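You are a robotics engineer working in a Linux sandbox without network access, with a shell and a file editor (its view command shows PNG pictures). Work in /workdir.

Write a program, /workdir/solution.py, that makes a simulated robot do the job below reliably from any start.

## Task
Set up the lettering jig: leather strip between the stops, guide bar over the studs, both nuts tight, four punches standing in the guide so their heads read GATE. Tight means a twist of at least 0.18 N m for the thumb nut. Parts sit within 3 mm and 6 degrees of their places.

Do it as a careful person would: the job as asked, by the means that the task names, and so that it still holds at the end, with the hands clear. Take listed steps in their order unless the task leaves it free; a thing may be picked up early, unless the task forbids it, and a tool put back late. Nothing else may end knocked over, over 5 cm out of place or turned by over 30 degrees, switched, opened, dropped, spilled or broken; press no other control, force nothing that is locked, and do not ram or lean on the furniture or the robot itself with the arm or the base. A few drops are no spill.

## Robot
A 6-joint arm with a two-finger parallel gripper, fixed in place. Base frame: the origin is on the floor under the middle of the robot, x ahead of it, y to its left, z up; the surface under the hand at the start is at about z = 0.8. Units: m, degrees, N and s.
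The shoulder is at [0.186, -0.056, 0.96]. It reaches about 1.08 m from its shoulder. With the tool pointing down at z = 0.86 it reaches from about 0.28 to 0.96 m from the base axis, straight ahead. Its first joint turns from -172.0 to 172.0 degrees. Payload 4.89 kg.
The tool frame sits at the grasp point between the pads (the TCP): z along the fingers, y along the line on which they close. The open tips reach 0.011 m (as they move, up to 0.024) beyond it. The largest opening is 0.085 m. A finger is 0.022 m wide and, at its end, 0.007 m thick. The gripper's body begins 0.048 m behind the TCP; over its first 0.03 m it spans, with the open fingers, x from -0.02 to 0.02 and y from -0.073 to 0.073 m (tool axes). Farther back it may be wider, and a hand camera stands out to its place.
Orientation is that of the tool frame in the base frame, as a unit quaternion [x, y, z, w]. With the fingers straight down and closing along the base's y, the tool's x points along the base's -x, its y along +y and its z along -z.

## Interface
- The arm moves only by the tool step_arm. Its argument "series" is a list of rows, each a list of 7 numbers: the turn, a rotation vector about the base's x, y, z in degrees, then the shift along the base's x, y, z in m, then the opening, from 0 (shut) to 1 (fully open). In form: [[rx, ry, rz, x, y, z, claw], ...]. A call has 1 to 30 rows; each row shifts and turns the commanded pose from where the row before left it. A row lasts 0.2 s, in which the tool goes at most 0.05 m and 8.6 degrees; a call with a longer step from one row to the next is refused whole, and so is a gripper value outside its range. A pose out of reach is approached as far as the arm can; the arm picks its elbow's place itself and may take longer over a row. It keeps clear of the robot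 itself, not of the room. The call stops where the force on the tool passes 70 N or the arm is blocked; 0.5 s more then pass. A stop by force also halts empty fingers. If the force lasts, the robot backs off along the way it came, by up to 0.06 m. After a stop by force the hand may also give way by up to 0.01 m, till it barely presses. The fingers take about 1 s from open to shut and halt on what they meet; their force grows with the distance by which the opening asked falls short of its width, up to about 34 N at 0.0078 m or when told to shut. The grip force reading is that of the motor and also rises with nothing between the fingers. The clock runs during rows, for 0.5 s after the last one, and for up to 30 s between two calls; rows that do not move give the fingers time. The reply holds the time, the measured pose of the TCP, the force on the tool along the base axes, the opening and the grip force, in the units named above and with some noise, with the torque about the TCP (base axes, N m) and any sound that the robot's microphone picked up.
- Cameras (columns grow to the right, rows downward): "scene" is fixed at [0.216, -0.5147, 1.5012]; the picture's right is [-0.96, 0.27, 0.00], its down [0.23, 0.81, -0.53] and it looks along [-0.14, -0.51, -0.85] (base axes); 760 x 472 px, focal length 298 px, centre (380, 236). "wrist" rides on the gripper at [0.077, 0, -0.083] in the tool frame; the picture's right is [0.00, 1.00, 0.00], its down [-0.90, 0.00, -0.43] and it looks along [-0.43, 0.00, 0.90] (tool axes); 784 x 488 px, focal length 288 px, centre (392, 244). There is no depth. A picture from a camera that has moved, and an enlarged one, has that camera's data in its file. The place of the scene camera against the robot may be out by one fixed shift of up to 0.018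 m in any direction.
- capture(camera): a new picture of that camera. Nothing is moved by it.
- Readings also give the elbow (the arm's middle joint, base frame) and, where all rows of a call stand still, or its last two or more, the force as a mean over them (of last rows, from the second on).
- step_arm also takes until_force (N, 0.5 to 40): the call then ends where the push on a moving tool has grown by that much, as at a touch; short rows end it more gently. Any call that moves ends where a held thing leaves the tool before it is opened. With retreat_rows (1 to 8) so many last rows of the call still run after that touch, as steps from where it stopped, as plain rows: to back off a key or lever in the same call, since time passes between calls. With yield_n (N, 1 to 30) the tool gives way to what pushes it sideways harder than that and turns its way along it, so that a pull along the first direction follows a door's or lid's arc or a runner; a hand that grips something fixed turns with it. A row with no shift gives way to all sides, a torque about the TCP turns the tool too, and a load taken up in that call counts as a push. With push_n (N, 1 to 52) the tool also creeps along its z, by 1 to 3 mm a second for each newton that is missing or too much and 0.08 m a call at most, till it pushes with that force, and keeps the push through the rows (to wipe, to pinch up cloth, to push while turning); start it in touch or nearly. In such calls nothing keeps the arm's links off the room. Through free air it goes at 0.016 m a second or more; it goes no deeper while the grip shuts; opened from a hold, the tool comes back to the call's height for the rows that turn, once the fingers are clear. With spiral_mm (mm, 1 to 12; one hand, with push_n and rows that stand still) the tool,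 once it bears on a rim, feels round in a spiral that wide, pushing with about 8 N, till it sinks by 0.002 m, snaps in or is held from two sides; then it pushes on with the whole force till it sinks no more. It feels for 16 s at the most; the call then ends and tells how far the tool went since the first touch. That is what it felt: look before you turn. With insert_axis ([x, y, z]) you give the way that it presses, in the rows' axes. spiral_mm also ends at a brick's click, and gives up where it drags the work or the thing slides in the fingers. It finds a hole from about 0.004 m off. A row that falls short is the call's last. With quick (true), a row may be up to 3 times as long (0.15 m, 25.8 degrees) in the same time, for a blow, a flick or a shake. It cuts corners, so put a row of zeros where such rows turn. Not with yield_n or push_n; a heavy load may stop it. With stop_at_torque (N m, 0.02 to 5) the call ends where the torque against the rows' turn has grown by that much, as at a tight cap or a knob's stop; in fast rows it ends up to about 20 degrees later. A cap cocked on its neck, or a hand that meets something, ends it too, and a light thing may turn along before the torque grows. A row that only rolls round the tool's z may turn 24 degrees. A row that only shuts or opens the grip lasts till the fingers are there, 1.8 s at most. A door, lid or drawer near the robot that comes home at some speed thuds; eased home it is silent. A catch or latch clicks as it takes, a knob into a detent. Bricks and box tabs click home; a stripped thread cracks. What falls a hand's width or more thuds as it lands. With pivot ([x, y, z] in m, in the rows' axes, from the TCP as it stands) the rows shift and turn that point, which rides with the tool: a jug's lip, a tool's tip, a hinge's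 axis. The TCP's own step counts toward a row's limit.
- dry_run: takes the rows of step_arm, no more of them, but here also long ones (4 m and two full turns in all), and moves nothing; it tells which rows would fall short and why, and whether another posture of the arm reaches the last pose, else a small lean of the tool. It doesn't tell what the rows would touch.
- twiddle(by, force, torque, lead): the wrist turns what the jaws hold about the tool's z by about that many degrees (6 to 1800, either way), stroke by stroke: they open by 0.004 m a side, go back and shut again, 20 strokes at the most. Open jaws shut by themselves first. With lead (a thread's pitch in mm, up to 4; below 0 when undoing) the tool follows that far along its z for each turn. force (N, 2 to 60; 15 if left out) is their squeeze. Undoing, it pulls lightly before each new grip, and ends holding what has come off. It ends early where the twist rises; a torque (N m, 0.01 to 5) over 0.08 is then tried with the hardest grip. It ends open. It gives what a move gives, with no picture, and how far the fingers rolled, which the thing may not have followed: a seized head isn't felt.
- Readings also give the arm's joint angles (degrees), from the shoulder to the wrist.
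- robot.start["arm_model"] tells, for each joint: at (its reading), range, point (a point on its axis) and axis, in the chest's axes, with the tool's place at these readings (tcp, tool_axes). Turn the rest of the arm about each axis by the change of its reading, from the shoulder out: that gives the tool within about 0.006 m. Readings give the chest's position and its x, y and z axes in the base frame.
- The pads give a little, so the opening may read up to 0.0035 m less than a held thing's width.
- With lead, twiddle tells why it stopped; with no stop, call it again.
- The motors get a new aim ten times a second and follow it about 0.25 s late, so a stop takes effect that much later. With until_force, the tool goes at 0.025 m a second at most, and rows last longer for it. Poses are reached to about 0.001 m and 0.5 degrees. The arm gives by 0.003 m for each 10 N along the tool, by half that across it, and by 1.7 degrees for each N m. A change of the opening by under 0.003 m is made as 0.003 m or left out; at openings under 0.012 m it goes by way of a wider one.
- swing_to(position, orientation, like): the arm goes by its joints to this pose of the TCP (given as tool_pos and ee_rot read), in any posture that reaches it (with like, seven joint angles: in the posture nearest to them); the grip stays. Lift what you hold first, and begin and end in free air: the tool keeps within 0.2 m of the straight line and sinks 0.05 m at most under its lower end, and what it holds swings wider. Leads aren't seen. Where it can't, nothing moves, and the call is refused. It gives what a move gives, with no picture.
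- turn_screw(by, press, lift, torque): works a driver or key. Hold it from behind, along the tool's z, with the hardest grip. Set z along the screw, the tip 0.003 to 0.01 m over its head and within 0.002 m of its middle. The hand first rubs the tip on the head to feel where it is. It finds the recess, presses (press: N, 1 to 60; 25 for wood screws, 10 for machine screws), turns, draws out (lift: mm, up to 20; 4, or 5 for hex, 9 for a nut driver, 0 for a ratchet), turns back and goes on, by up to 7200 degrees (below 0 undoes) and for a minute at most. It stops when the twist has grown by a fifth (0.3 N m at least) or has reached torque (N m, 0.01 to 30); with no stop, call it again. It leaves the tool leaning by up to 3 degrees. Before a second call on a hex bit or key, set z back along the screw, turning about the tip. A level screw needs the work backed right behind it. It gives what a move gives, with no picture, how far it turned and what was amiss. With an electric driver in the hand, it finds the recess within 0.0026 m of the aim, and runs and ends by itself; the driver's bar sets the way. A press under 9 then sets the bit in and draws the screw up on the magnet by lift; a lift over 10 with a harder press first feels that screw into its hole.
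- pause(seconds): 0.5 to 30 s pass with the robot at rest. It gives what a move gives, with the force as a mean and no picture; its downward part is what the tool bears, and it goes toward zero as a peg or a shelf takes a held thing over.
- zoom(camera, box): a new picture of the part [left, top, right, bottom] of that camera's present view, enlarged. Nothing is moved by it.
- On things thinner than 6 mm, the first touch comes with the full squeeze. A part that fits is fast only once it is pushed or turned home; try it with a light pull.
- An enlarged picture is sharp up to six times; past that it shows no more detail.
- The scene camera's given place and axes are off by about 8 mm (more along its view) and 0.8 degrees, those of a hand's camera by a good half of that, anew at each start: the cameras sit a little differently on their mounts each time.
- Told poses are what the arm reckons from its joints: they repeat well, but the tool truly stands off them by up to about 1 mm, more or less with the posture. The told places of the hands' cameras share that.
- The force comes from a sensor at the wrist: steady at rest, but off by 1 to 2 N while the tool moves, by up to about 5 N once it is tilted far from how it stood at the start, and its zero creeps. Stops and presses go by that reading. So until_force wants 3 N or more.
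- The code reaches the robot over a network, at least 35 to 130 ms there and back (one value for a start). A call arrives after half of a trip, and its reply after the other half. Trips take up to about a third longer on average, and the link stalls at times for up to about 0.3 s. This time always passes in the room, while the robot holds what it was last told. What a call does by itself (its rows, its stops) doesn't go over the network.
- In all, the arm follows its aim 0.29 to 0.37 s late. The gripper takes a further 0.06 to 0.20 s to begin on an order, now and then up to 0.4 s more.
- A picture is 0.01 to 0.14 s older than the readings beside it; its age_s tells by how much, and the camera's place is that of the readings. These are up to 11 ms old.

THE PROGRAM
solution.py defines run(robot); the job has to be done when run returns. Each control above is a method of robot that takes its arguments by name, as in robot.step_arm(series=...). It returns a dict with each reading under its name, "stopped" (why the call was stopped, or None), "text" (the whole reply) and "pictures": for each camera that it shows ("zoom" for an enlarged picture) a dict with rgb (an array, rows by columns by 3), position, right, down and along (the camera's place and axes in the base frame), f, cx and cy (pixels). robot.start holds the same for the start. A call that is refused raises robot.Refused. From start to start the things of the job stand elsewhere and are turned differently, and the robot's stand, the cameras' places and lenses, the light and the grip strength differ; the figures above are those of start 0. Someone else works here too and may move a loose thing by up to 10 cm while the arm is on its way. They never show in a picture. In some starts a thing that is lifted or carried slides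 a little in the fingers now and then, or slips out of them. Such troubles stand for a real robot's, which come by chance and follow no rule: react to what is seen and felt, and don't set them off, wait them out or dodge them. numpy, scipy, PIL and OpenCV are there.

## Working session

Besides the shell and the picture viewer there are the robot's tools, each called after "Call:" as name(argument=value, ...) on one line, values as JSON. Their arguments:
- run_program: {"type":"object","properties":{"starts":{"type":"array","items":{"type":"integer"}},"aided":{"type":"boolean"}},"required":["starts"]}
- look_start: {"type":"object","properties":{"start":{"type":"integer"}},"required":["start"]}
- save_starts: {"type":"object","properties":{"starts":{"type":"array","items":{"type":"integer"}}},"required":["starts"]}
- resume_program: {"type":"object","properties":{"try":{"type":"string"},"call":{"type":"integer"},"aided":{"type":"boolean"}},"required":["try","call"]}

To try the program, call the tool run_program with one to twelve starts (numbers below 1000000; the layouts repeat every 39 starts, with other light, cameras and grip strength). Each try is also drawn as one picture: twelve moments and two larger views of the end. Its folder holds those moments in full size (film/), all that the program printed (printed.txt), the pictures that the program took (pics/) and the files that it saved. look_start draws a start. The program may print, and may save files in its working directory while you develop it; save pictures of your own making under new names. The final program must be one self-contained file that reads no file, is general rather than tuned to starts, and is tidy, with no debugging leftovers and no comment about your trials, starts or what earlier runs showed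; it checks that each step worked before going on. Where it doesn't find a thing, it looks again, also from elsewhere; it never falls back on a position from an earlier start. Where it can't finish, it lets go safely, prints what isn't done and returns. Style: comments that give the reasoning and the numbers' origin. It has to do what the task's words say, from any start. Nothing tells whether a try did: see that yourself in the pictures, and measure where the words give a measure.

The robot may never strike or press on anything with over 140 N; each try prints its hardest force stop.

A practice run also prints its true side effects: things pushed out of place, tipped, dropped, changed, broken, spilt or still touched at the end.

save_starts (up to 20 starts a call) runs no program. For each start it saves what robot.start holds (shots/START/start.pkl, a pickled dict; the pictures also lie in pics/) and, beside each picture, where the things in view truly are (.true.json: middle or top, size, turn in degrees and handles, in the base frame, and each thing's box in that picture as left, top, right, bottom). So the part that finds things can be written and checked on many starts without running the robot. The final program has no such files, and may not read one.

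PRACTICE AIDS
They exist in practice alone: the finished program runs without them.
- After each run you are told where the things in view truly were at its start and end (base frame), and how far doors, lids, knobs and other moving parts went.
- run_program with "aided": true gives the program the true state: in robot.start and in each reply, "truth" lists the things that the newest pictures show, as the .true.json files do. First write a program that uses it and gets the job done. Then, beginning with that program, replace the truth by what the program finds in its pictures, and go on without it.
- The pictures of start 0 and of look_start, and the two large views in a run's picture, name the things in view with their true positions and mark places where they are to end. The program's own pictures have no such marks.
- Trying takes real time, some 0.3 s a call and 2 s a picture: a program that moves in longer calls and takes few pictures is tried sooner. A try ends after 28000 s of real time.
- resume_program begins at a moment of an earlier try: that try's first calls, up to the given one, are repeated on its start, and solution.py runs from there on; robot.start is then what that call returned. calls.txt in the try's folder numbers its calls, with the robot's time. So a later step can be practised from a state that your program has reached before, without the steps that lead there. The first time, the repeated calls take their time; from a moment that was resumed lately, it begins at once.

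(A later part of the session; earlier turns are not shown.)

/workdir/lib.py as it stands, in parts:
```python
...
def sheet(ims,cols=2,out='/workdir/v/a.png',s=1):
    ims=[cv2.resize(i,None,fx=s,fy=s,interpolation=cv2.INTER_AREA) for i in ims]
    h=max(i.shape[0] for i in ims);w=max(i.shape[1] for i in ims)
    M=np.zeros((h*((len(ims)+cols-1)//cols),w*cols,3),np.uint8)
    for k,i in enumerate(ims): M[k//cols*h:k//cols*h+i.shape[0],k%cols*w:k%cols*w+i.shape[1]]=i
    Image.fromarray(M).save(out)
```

Call:
run_program(starts=[142,143,144,145,146,147,148,149,150,151,152,153])

```text
start 142: the program ran to its end; ended at 990 s after 438 calls; force stops 0; side effects: none; picture: runs/038_start142/film.png
truly, at the start (base frame, m): lettering jig middle [0.497, -0.719, 0.826], turned 168.0 degrees; leather strip middle [0.35, -0.574, 0.812], turned -74.0 degrees; guide bar middle [0.552, -0.592, 0.809], turned 159.0 degrees; letter punch middle [0.674, -0.643, 0.835], turned 153.0 degrees; letter punch middle [0.695, -0.6, 0.835], turned 153.0 degrees; letter punch middle [0.716, -0.664, 0.835], turned 153.0 degrees; letter punch middle [0.738, -0.622, 0.835], turned 153.0 degrees; thumb nut middle [0.329, -0.807, 0.808], turned -15.0 degrees; thumb nut middle [0.42, -0.603, 0.808], turned -71.0 degrees; booklet middle [-0.025, -0.766, 0.802], turned 168.0 degrees; badge blank middle [0.097, -0.772, 0.803], turned 168.0 degrees; booklet middle [-0.147, -0.74, 0.802], turned 168.0 degrees; badge blank middle [0.165, -0.787, 0.803], turned 168.0 degrees; wooden rest middle [0.357, -0.582, 0.805], turned -102.0 degrees
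truly, at the end (base frame, m): lettering jig middle [0.497, -0.719, 0.826], turned 168.0 degrees; leather strip middle [0.497, -0.719, 0.817], turned -13.0 degrees; guide bar middle [0.496, -0.719, 0.828], turned 168.0 degrees; letter punch middle [0.534, -0.727, 0.849], turned 168.0 degrees; letter punch middle [0.509, -0.722, 0.849], turned 168.0 degrees; letter punch middle [0.484, -0.716, 0.849], turned 168.0 degrees; letter punch middle [0.459, -0.71, 0.849], turned 168.0 degrees; thumb nut middle [0.569, -0.734, 0.845], turned -27.0 degrees; thumb nut middle [0.424, -0.703, 0.845], turned -102.0 degrees; wooden rest middle [0.356, -0.583, 0.805], turned -102.0 degrees; pencil middle [0.501, -0.96, 0.895], turned -12.0 degrees; pencil middle [0.545, -0.97, 0.895], turned -12.0 degrees; leather key fob middle [0.409, -0.941, 0.802], turned 168.0 degrees; punch rack middle [0.706, -0.632, 0.81], turned 153.0 degrees; pencil middle [0.589, -0.979, 0.895], turned -12.0 degrees; pencil stand middle [0.545, -0.97, 0.825], turned 168.0 degrees

start 143: the program ran to its end; ended at 980 s after 412 calls; force stops 0; side effects: none; picture: runs/038_start143/film.png
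truly, at the start (base frame, m): lettering jig middle [0.622, -0.494, 0.826], turned -177.0 degrees; leather strip middle [0.47, -0.378, 0.812], turned -87.0 degrees; guide bar middle [0.641, -0.354, 0.809], turned -157.0 degrees; letter punch middle [0.796, -0.403, 0.835], turned -179.0 degrees; letter punch middle [0.796, -0.355, 0.835], turned -179.0 degrees; letter punch middle [0.844, -0.402, 0.835], turned -179.0 degrees; letter punch middle [0.844, -0.354, 0.835], turned -179.0 degrees; thumb nut middle [0.481, -0.61, 0.808], turned -29.0 degrees; thumb nut middle [0.372, -0.416, 0.808], turned -18.0 degrees; wooden rest middle [0.47, -0.378, 0.805], turned -87.0 degrees; badge blank middle [0.319, -0.645, 0.803], turned -177.0 degrees; badge blank middle [0.249, -0.648, 0.803], turned -177.0 degrees; badge blank middle [0.389, -0.641, 0.803], turned -177.0 degrees
truly, at the end (base frame, m): lettering jig middle [0.622, -0.494, 0.826], turned -177.0 degrees; leather strip middle [0.621, -0.495, 0.817], turned 3.0 degrees; guide bar middle [0.622, -0.494, 0.828], turned -177.0 degrees; letter punch middle [0.661, -0.493, 0.849], turned -177.0 degrees; letter punch middle [0.635, -0.494, 0.849], turned -177.0 degrees; letter punch middle [0.609, -0.495, 0.849], turned -177.0 degrees; letter punch middle [0.583, -0.496, 0.849], turned -177.0 degrees; thumb nut middle [0.548, -0.498, 0.845], turned -19.0 degrees; thumb nut middle [0.696, -0.49, 0.845], turned -42.0 degrees; wooden rest middle [0.47, -0.378, 0.805], turned -87.0 degrees; pencil middle [0.689, -0.726, 0.895], turned 3.0 degrees; pencil middle [0.733, -0.724, 0.895], turned 3.0 degrees; leather key fob middle [0.594, -0.731, 0.802], turned -177.0 degrees; punch rack middle [0.82, -0.379, 0.81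], turned -179.0 degrees; pencil stand middle [0.734, -0.724, 0.825], turned -177.0 degrees; pencil middle [0.778, -0.722, 0.895], turned 3.0 degrees

start 144: the program ran to its end; ended at 1102 s after 491 calls; force stops 0; side effects: none; picture: runs/038_start144/film.png
truly, at the start (base frame, m): lettering jig middle [0.582, -0.516, 0.826], turned -173.0 degrees; leather strip middle [0.344, -0.566, 0.812], turned -68.0 degrees; guide bar middle [0.604, -0.393, 0.809], turned 146.0 degrees; letter punch middle [0.747, -0.406, 0.835], turned -171.0 degrees; letter punch middle [0.739, -0.359, 0.835], turned -171.0 degrees; letter punch middle [0.794, -0.399, 0.835], turned -171.0 degrees; letter punch middle [0.787, -0.351, 0.835], turned -171.0 degrees; thumb nut middle [0.411, -0.522, 0.808], turned -27.0 degrees; thumb nut middle [0.462, -0.661, 0.808], turned 30.0 degrees; wooden rest middle [0.344, -0.566, 0.805], turned -68.0 degrees
truly, at the end (base frame, m): lettering jig middle [0.582, -0.515, 0.826], turned -173.0 degrees; leather strip middle [0.582, -0.515, 0.817], turned 7.0 degrees; guide bar middle [0.582, -0.516, 0.828], turned -173.0 degrees; letter punch middle [0.621, -0.511, 0.849], turned -173.0 degrees; letter punch middle [0.595, -0.514, 0.849], turned -173.0 degrees; letter punch middle [0.569, -0.517, 0.849], turned -173.0 degrees; letter punch middle [0.544, -0.521, 0.849], turned -174.0 degrees; thumb nut middle [0.656, -0.506, 0.845], turned -67.0 degrees; thumb nut middle [0.509, -0.524, 0.845], turned 12.0 degrees; pencil middle [0.667, -0.742, 0.895], turned 7.0 degrees; pencil middle [0.712, -0.736, 0.895], turned 7.0 degrees; wooden rest middle [0.344, -0.566, 0.805], turned -68.0 degrees; leather key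 fob middle [0.573, -0.754, 0.802], turned -173.0 degrees; pencil middle [0.756, -0.73, 0.895], turned 7.0 degrees; punch rack middle [0.767, -0.379, 0.81], turned -171.0 degrees; pencil stand middle [0.712, -0.736, 0.825], turned -173.0 degrees
trouble: a part slipped out of the fingers
trouble: a part slipped out of the fingers

start 145: the program ran to its end; ended at 998 s after 422 calls; force stops 0; side effects: none; picture: runs/038_start145/film.png
truly, at the start (base frame, m): lettering jig middle [0.763, -0.427, 0.826], turned -165.0 degrees; leather strip middle [0.567, -0.347, 0.812], turned -52.0 degrees; guide bar middle [0.7, -0.298, 0.809], turned -146.0 degrees; letter punch middle [0.883, -0.302, 0.835], turned -180.0 degrees; letter punch middle [0.883, -0.254, 0.835], turned -180.0 degrees; letter punch middle [0.931, -0.301, 0.835], turned -180.0 degrees; letter punch middle [0.931, -0.253, 0.835], turned -180.0 degrees; thumb nut middle [0.664, -0.597, 0.808], turned -22.0 degrees; thumb nut middle [0.554, -0.471, 0.808], turned 8.0 degrees; wooden rest middle [0.567, -0.347, 0.805], turned -52.0 degrees
truly, at the end (base frame, m): lettering jig middle [0.763, -0.426, 0.826], turned -165.0 degrees; leather strip middle [0.763, -0.427, 0.817], turned 14.0 degrees; guide bar middle [0.764, -0.426, 0.828], turned -166.0 degrees; letter punch middle [0.802, -0.417, 0.849], turned -166.0 degrees; letter punch middle [0.777, -0.424, 0.849], turned -166.0 degrees; letter punch middle [0.752, -0.43, 0.849], turned -166.0 degrees; letter punch middle [0.727, -0.436, 0.849], turned -166.0 degrees; thumb nut middle [0.692, -0.445, 0.845], turned -42.0 degrees; thumb nut middle [0.835, -0.408, 0.845], turned -21.0 degrees; pencil middle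 [0.876, -0.64, 0.895], turned 15.0 degrees; wooden rest middle [0.567, -0.347, 0.805], turned -52.0 degrees; pencil middle [0.92, -0.629, 0.895], turned 15.0 degrees; punch rack middle [0.907, -0.277, 0.81], turned -180.0 degrees; leather key fob middle [0.785, -0.664, 0.802], turned -165.0 degrees; pencil middle [0.963, -0.617, 0.895], turned 15.0 degrees; pencil stand middle [0.92, -0.629, 0.825], turned -165.0 degrees

start 146: the program ran to its end; ended at 1020 s after 438 calls; force stops 0; side effects: none; picture: runs/038_start146/film.png
truly, at the start (base frame, m): lettering jig middle [0.386, -0.705, 0.826], turned 165.0 degrees; leather strip middle [0.2, -0.596, 0.812], turned -139.0 degrees; guide bar middle [0.417, -0.561, 0.809], turned 152.0 degrees; letter punch middle [0.57, -0.726, 0.835], turned 158.0 degrees; letter punch middle [0.588, -0.681, 0.835], turned 158.0 degrees; letter punch middle [0.615, -0.744, 0.835], turned 158.0 degrees; letter punch middle [0.633, -0.7, 0.835], turned 158.0 degrees; thumb nut middle [0.281, -0.798, 0.808], turned 6.0 degrees; thumb nut middle [0.186, -0.801, 0.808], turned 20.0 degrees; wooden rest middle [0.2, -0.596, 0.805], turned -139.0 degrees
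truly, at the end (base frame, m): lettering jig middle [0.386, -0.704, 0.826], turned 165.0 degrees; leather strip middle [0.386, -0.705, 0.817], turned -15.0 degrees; guide bar middle [0.386, -0.705, 0.828], turned 165.0 degrees; letter punch middle [0.424, -0.715, 0.849], turned 165.0 degrees; letter punch middle [0.398, -0.708, 0.849], turned 165.0 degrees; letter punch middle [0.374, -0.702, 0.849], turned 165.0 degrees; letter punch middle [0.349, -0.695, 0.849], turned 165.0 degrees; thumb nut middle [0.457, -0.723, 0.845], turned -37.0 degrees; thumb nut middle [0.314, -0.685, 0.845], turned 1.0 degrees; pencil middle [0.379, -0.946, 0.895], turned -15.0 degrees; wooden rest middle [0.2, -0.596, 0.805], turned -139.0 degrees; pencil middle [0.422, -0.957, 0.895], turned -15.0 degrees; leather key fob middle [0.287, -0.922, 0.802], turned 165.0 degrees; punch rack middle [0.602, -0.713, 0.81], turned 158.0 degrees; pencil middle [0.466, -0.969, 0.895], turned -15.0 degrees; pencil stand middle [0.422, -0.957, 0.825], turned 165.0 degrees

start 147: the program ran to its end; ended at 946 s after 426 calls; force stops 0; side effects: none; picture: runs/038_start147/film.png
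truly, at the start (base frame, m): lettering jig middle [0.511, -0.637, 0.826], turned 168.0 degrees; leather strip middle [0.423, -0.502, 0.812], turned -84.0 degrees; guide bar middle [0.575, -0.523, 0.809], turned 122.0 degrees; letter punch middle [0.681, -0.61, 0.835], turned 150.0 degrees; letter punch middle [0.705, -0.568, 0.835], turned 150.0 degrees; letter punch middle [0.722, -0.634, 0.835], turned 150.0 degrees; letter punch middle [0.746, -0.592, 0.835], turned 150.0 degrees; thumb nut middle [0.48, -0.703, 0.808], turned -23.0 degrees; thumb nut middle [0.302, -0.522, 0.808], turned 133.0 degrees; wooden rest middle [0.423, -0.502, 0.805], turned -84.0 degrees
truly, at the end (base frame, m): lettering jig middle [0.511, -0.637, 0.826], turned 168.0 degrees; leather strip middle [0.511, -0.636, 0.817], turned -12.0 degrees; guide bar middle [0.511, -0.637, 0.828], turned 168.0 degrees; letter punch middle [0.549, -0.645, 0.849], turned 168.0 degrees; letter punch middle [0.524, -0.64, 0.849], turned 168.0 degrees; letter punch middle [0.498, -0.634, 0.849], turned 168.0 degrees; letter punch middle [0.473, -0.628, 0.849], turned 168.0 degrees; thumb nut middle [0.584, -0.652, 0.845], turned -66.0 degrees; thumb nut middle [0.439, -0.622, 0.845], turned 100.0 degrees; wooden rest middle [0.423, -0.502, 0.805], turned -84.0 degrees; pencil middle [0.517, -0.878, 0.895], turned -12.0 degrees; pencil middle [0.561, -0.888, 0.895], turned -12.0 degrees; punch rack middle [0.713, -0.601, 0.81], turned 150.0 degrees; leather key fob middle [0.424, -0.859, 0.802], turned 168.0 degrees; pencil middle [0.605, -0.897, 0.895], turned -12.0 degrees; pencil stand middle [0.561, -0.888, 0.825], turned 168.0 degrees

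start 148: the program ran to its end; ended at 982 s after 448 calls; force stops 0; side effects: none; picture: runs/038_start148/film.png
truly, at the start (base frame, m): lettering jig middle [0.671, -0.517, 0.826], turned 133.0 degrees; leather strip middle [0.491, -0.448, 0.812], turned -53.0 degrees; guide bar middle [0.633, -0.392, 0.809], turned -169.0 degrees; letter punch middle [0.787, -0.419, 0.835], turned 166.0 degrees; letter punch middle [0.799, -0.372, 0.835], turned 166.0 degrees; letter punch middle [0.834, -0.43, 0.835], turned 166.0 degrees; letter punch middle [0.845, -0.383, 0.835], turned 166.0 degrees; thumb nut middle [0.551, -0.613, 0.808], turned -18.0 degrees; thumb nut middle [0.456, -0.561, 0.808], turned 115.0 degrees; wooden rest middle [0.491, -0.448, 0.805], turned -53.0 degrees
truly, at the end (base frame, m): lettering jig middle [0.671, -0.517, 0.826], turned 132.0 degrees; leather strip middle [0.671, -0.517, 0.817], turned -48.0 degrees; guide bar middle [0.671, -0.518, 0.828], turned 132.0 degrees; letter punch middle [0.697, -0.547, 0.849], turned 132.0 degrees; letter punch middle [0.68, -0.527, 0.849], turned 132.0 degrees; letter punch middle [0.663, -0.508, 0.849], turned 132.0 degrees; letter punch middle [0.645, -0.488, 0.849], turned 132.0 degrees; thumb nut middle [0.721, -0.572, 0.845], turned -67.0 degrees; thumb nut middle [0.621, -0.463, 0.845], turned 111.0 degrees; punch rack middle [0.816, -0.401, 0.81], turned 166.0 degrees; wooden rest middle [0.491, -0.448, 0.805], turned -53.0 degrees; pencil middle [0.768, -0.72, 0.895], turned 11.0 degrees; pencil middle [0.812, -0.711, 0.895], turned 11.0 degrees; leather key fob middle [0.674, -0.737, 0.802], turned -169.0 degrees; pencil middle [0.856, -0.703, 0.895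], turned 11.0 degrees; pencil stand middle [0.812, -0.711, 0.825], turned -169.0 degrees

start 149: the program ran to its end; ended at 990 s after 440 calls; force stops 0; side effects: none; picture: runs/038_start149/film.png
truly, at the start (base frame, m): lettering jig middle [0.465, -0.471, 0.826], turned 177.0 degrees; leather strip middle [0.319, -0.351, 0.812], turned -99.0 degrees; guide bar middle [0.507, -0.356, 0.809], turned 175.0 degrees; letter punch middle [0.626, -0.47, 0.835], turned 156.0 degrees; letter punch middle [0.645, -0.426, 0.835], turned 156.0 degrees; letter punch middle [0.67, -0.489, 0.835], turned 156.0 degrees; letter punch middle [0.689, -0.445, 0.835], turned 156.0 degrees; thumb nut middle [0.302, -0.556, 0.808], turned -13.0 degrees; thumb nut middle [0.368, -0.61, 0.808], turned 25.0 degrees; badge blank middle [0.148, -0.589, 0.803], turned 177.0 degrees; badge blank middle [0.078, -0.585, 0.803], turned 177.0 degrees; badge blank middle [0.218, -0.592, 0.803], turned 177.0 degrees; leather key fob middle [0.292, -0.697, 0.802], turned 177.0 degrees; badge press lever middle [0.101, -0.948, 1.073], turned to -0.0 degrees (shut 0.0, open 75.0); booklet middle [-0.043, -0.598, 0.802], turned 177.0 degrees; badge press ram middle [0.14, -0.914, 0.907], slid to -0.0 (shut 0.0, open 0.041)
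truly, at the end (base frame, m): lettering jig middle [0.465, -0.471, 0.826], turned 177.0 degrees; leather strip middle [0.464, -0.471, 0.817], turned -4.0 degrees; guide bar middle [0.465, -0.471, 0.828], turned 176.0 degrees; letter punch middle [0.505, -0.474, 0.849], turned 176.0 degrees; letter punch middle [0.478, -0.472, 0.849], turned 176.0 degrees; letter punch middle [0.453, -0.47, 0.849], turned 176.0 degrees; letter punch middle [0.427, -0.468, 0.849], turned 176.0 degrees; thumb nut middle [0.539, -0.475, 0.845], turned -49.0 degrees; thumb nut middle [0.391, -0.467, 0.845], turned 48.0 degrees; wooden rest middle [0.312, -0.363, 0.805], turned -112.0 degrees; pencil middle [0.507, -0.709, 0.895], turned -3.0 degrees; punch rack middle [0.658, -0.457, 0.81], turned 156.0 degrees; pencil middle [0.552, -0.711, 0.895], turned -3.0 degrees; leather key fob middle [0.412, -0.703, 0.802], turned 177.0 degrees; pencil middle [0.597, -0.713, 0.895], turned -3.0 degrees; pencil stand middle [0.552, -0.711, 0.825], turned 177.0 degrees
truly, parts that move: badge press lever turns from 0 (shut) to 75 (open) degrees: -0 at the start, -0 to -0 on the way, -0 at the end; badge press ram slides from 0 (shut) to 41 (open) mm: -0 at the start, -0 to -0 on the way, -0 at the end

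start 150: the program ran to its end; ended at 1073 s after 465 calls; force stops 0; side effects: none; picture: runs/038_start150/film.png
truly, at the start (base frame, m): lettering jig middle [0.569, -0.523, 0.826], turned -176.0 degrees; leather strip middle [0.416, -0.419, 0.812], turned -111.0 degrees; guide bar middle [0.631, -0.4, 0.809], turned -152.0 degrees; letter punch middle [0.718, -0.569, 0.835], turned 149.0 degrees; letter punch middle [0.743, -0.528, 0.835], turned 149.0 degrees; letter punch middle [0.76, -0.594, 0.835], turned 149.0 degrees; letter punch middle [0.784, -0.553, 0.835], turned 149.0 degrees; thumb nut middle [0.563, -0.666, 0.808], turned 23.0 degrees; thumb nut middle [0.444, -0.669, 0.808], turned 174.0 degrees; wooden rest middle [0.416, -0.419, 0.805], turned -111.0 degrees; badge blank middle [0.339, -0.674, 0.803], turned -176.0 degrees; badge blank middle [0.269, -0.679, 0.803], turned -176.0 degrees; badge blank middle [0.199, -0.684, 0.803], turned -176.0 degrees
truly, at the end (base frame, m): lettering jig middle [0.569, -0.523, 0.826], turned -176.0 degrees; leather strip middle [0.57, -0.523, 0.817], turned 4.0 degrees; guide bar middle [0.569, -0.524, 0.828], turned -176.0 degrees; letter punch middle [0.609, -0.522, 0.849], turned -176.0 degrees; letter punch middle [0.582, -0.523, 0.849], turned -176.0 degrees; letter punch middle [0.557, -0.525, 0.849], turned -176.0 degrees; letter punch middle [0.531, -0.527, 0.849], turned -176.0 degrees; thumb nut middle [0.643, -0.518, 0.845], turned -20.0 degrees; thumb nut middle [0.495, -0.528, 0.845], turned -171.0 degrees; wooden rest middle [0.416, -0.419, 0.805], turned -111.0 degrees; punch rack middle [0.751, -0.561, 0.81], turned 149.0 degrees; leather key fob middle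 [0.545, -0.761, 0.802], turned -176.0 degrees; pencil stand middle [0.685, -0.751, 0.825], turned -176.0 degrees; badge blank middle [0.339, -0.674, 0.803], turned -176.0 degrees; badge blank middle [0.269, -0.679, 0.803], turned -176.0 degrees; laminating pouch middle [0.887, -0.477, 0.8], turned -176.0 degrees
trouble: the fingers met something on the way down

start 151: the program ran to its end; ended at 1177 s after 542 calls; force stops 0; side effects: none; picture: runs/038_start151/film.png
truly, at the start (base frame, m): lettering jig middle [0.526, 0.443, 0.826], turned -101.0 degrees; leather strip middle [0.382, 0.386, 0.812], turned -12.0 degrees; guide bar middle [0.468, 0.565, 0.809], turned -94.0 degrees; letter punch middle [0.621, 0.562, 0.835], turned -100.0 degrees; letter punch middle [0.573, 0.57, 0.835], turned -100.0 degrees; letter punch middle [0.629, 0.609, 0.835], turned -100.0 degrees; letter punch middle [0.582, 0.617, 0.835], turned -100.0 degrees; thumb nut middle [0.587, 0.305, 0.808], turned -125.0 degrees; thumb nut middle [0.432, 0.232, 0.808], turned 61.0 degrees; wooden rest middle [0.382, 0.386, 0.805], turned -12.0 degrees; punch rack middle [0.601, 0.589, 0.81], turned -100.0 degrees; laminating pouch middle [0.561, 0.763, 0.8], turned -101.0 degrees; pencil middle [0.767, 0.454, 0.895], turned 79.0 degrees
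truly, at the end (base frame, m): lettering jig middle [0.525, 0.443, 0.826], turned -101.0 degrees; leather strip middle [0.525, 0.443, 0.817], turned 79.0 degrees; guide bar middle [0.526, 0.443, 0.828], turned -101.0 degrees; letter punch middle [0.533, 0.481, 0.849], turned -101.0 degrees; letter punch middle [0.528, 0.456, 0.849], turned -101.0 degrees; letter punch middle [0.523, 0.43, 0.849], turned -101.0 degrees; letter punch middle [0.519, 0.405, 0.849], turned -100.0 degrees; thumb nut middle [0.512, 0.371, 0.845], turned -155.0 degrees; thumb nut middle [0.539, 0.516, 0.845], turned 27.0 degrees; wooden rest middle [0.382, 0.386, 0.805], turned -12.0 degrees; punch rack middle [0.601, 0.589, 0.81], turned -100.0 degrees; pencil middle [0.767, 0.454, 0.895], turned 79.0 degrees; pencil middle [0.776, 0.498, 0.895], turned 79.0 degrees; leather key fob middle [0.749, 0.36, 0.802], turned -101.0 degrees; leather key fob middle [0.738, 0.301, 0.802], turned -101.0 degrees; pencil stand middle [0.776, 0.498, 0.825], turned -101.0 degrees
trouble: a part slipped out of the fingers
trouble: the fingers met something on the way down

start 152: the program ran to its end; ended at 1188 s after 530 calls; force stops 0; side effects: none; picture: runs/038_start152/film.png
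truly, at the start (base frame, m): lettering jig middle [0.621, -0.52, 0.826], turned -165.0 degrees; leather strip middle [0.436, -0.505, 0.812], turned -83.0 degrees; guide bar middle [0.575, -0.348, 0.809], turned -165.0 degrees; letter punch middle [0.757, -0.465, 0.835], turned 170.0 degrees; letter punch middle [0.765, -0.417, 0.835], turned 170.0 degrees; letter punch middle [0.804, -0.473, 0.835], turned 170.0 degrees; letter punch middle [0.812, -0.425, 0.835], turned 170.0 degrees; thumb nut middle [0.496, -0.622, 0.808], turned -99.0 degrees; thumb nut middle [0.375, -0.543, 0.808], turned -4.0 degrees; badge blank middle [0.274, -0.705, 0.803], turned -169.0 degrees; badge blank middle [0.343, -0.692, 0.803], turned -169.0 degrees; wooden rest middle [0.436, -0.505, 0.805], turned -83.0 degrees; booklet middle [0.16, -0.748, 0.802], turned -169.0 degrees; badge blank middle [0.411, -0.679, 0.803], turned -169.0 degrees; booklet middle [0.037, -0.771, 0.802], turned -169.0 degrees
truly, at the end (base frame, m): lettering jig middle [0.617, -0.521, 0.826], turned -165.0 degrees; leather strip middle [0.617, -0.521, 0.817], turned 14.0 degrees; guide bar middle [0.617, -0.521, 0.828], turned -165.0 degrees; letter punch middle [0.655, -0.511, 0.849], turned -165.0 degrees; letter punch middle [0.63, -0.518, 0.849], turned -165.0 degrees; letter punch middle [0.604, -0.524, 0.849], turned -165.0 degrees; letter punch middle [0.579, -0.531, 0.849], turned -165.0 degrees; thumb nut middle [0.689, -0.502, 0.845], turned -146.0 degrees; thumb nut middle [0.545, -0.54, 0.845], turned -34.0 degrees; wooden rest middle [0.436, -0.505, 0.805], turned -83.0 degrees; pencil middle [0.72, -0.721, 0.895], turned 11.0 degrees; punch rack middle [0.784, -0.445, 0.81], turned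 170.0 degrees; pencil middle [0.764, -0.713, 0.895], turned 11.0 degrees; leather key fob middle [0.627, -0.739, 0.802], turned -169.0 degrees; leather key fob middle [0.568, -0.751, 0.802], turned -169.0 degrees; pencil stand middle [0.764, -0.713, 0.825], turned -169.0 degrees
trouble: a part slipped out of the fingers

start 153: the program ran to its end; ended at 990 s after 420 calls; force stops 0; side effects: none; picture: runs/038_start153/film.png
truly, at the start (base frame, m): lettering jig middle [0.645, -0.583, 0.826], turned -178.0 degrees; leather strip middle [0.475, -0.485, 0.812], turned -129.0 degrees; guide bar middle [0.656, -0.489, 0.809], turned 169.0 degrees; letter punch middle [0.787, -0.492, 0.835], turned 179.0 degrees; letter punch middle [0.788, -0.444, 0.835], turned 179.0 degrees; letter punch middle [0.835, -0.493, 0.835], turned 179.0 degrees; letter punch middle [0.836, -0.445, 0.835], turned 179.0 degrees; thumb nut middle [0.529, -0.717, 0.808], turned 22.0 degrees; thumb nut middle [0.442, -0.623, 0.808], turned 16.0 degrees; booklet middle [0.15, -0.754, 0.802], turned -178.0 degrees; booklet middle [0.025, -0.758, 0.802], turned -178.0 degrees; badge blank middle [0.269, -0.73, 0.803], turned -178.0 degrees; badge blank middle [0.339, -0.728, 0.803], turned -178.0 degrees
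truly, at the end (base frame, m): lettering jig middle [0.645, -0.582, 0.826], turned -178.0 degrees; leather strip middle [0.645, -0.583, 0.817], turned 2.0 degrees; guide bar middle [0.645, -0.583, 0.828], turned -179.0 degrees; letter punch middle [0.685, -0.582, 0.849], turned -179.0 degrees; letter punch middle [0.658, -0.582, 0.849], turned -179.0 degrees; letter punch middle [0.633, -0.583, 0.849], turned -179.0 degrees; letter punch middle [0.607, -0.584, 0.849], turned -179.0 degrees; thumb nut middle [0.719, -0.58, 0.845], turned -26.0 degrees; thumb nut middle [0.571, -0.585, 0.845], turned -4.0 degrees; wooden rest middle [0.477, -0.484, 0.805], turned -88.0 degrees; pencil middle [0.707, -0.816, 0.895], turned 2.0 degrees; punch rack middle [0.811, -0.468, 0.81], turned 179.0 degrees; pencil middle [0.752, -0.815, 0.895], turned 2.0 degrees; leather key fob middle [0.612, -0.819, 0.802], turned -178.0 degrees; pencil middle [0.797, -0.814, 0.895], turned 2.0 degrees; pencil stand middle [0.752, -0.815, 0.825], turned -178.0 degrees
```

```bash
cd /workdir && ls runs/038_start150 runs/038_start150/film | head -40; ls runs/038_start150/pics | tail -4; ls runs/038_start150/pics | wc -l; tail -3 runs/038_start150/calls.txt
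```

```text
runs/038_start150:
calls.txt
film
film.png
pics
printed.txt
solution.py

runs/038_start150/film:
00_0s.png
01_29s.png
02_66s.png
03_89s.png
04_115s.png
05_169s.png
06_213s.png
07_347s.png
08_534s.png
09_735s.png
10_1006s.png
11_1073s.png
512_zoom.json
512_zoom.png
514_zoom.json
514_zoom.png
270
463 1070.8 s zoom
464 1073.3 s step_arm
465 1073.4 s zoom
```

```bash
cd /workdir && cat > ends.py <<'E'
from lib import *
import sys
ims=[]
for d in sorted(glob.glob(f'runs/{sys.argv[1]}_*')):
    im=np.array(Image.open(sorted(glob.glob(d+'/pics/*.png'))[-1]).convert('RGB'))
    f=np.array(Image.open(d+'/film.png').convert('RGB'))[600:,640:][30:330,170:470].copy()
    f=np.ascontiguousarray(f[::-1,::-1]); cv2.putText(f,d[-3:],(4,16),0,.6,(255,255,255),2); ims.append(f)
sheet(ims,4,s=1.15)
E
python3 ends.py 038
```

```text
(no output)
```

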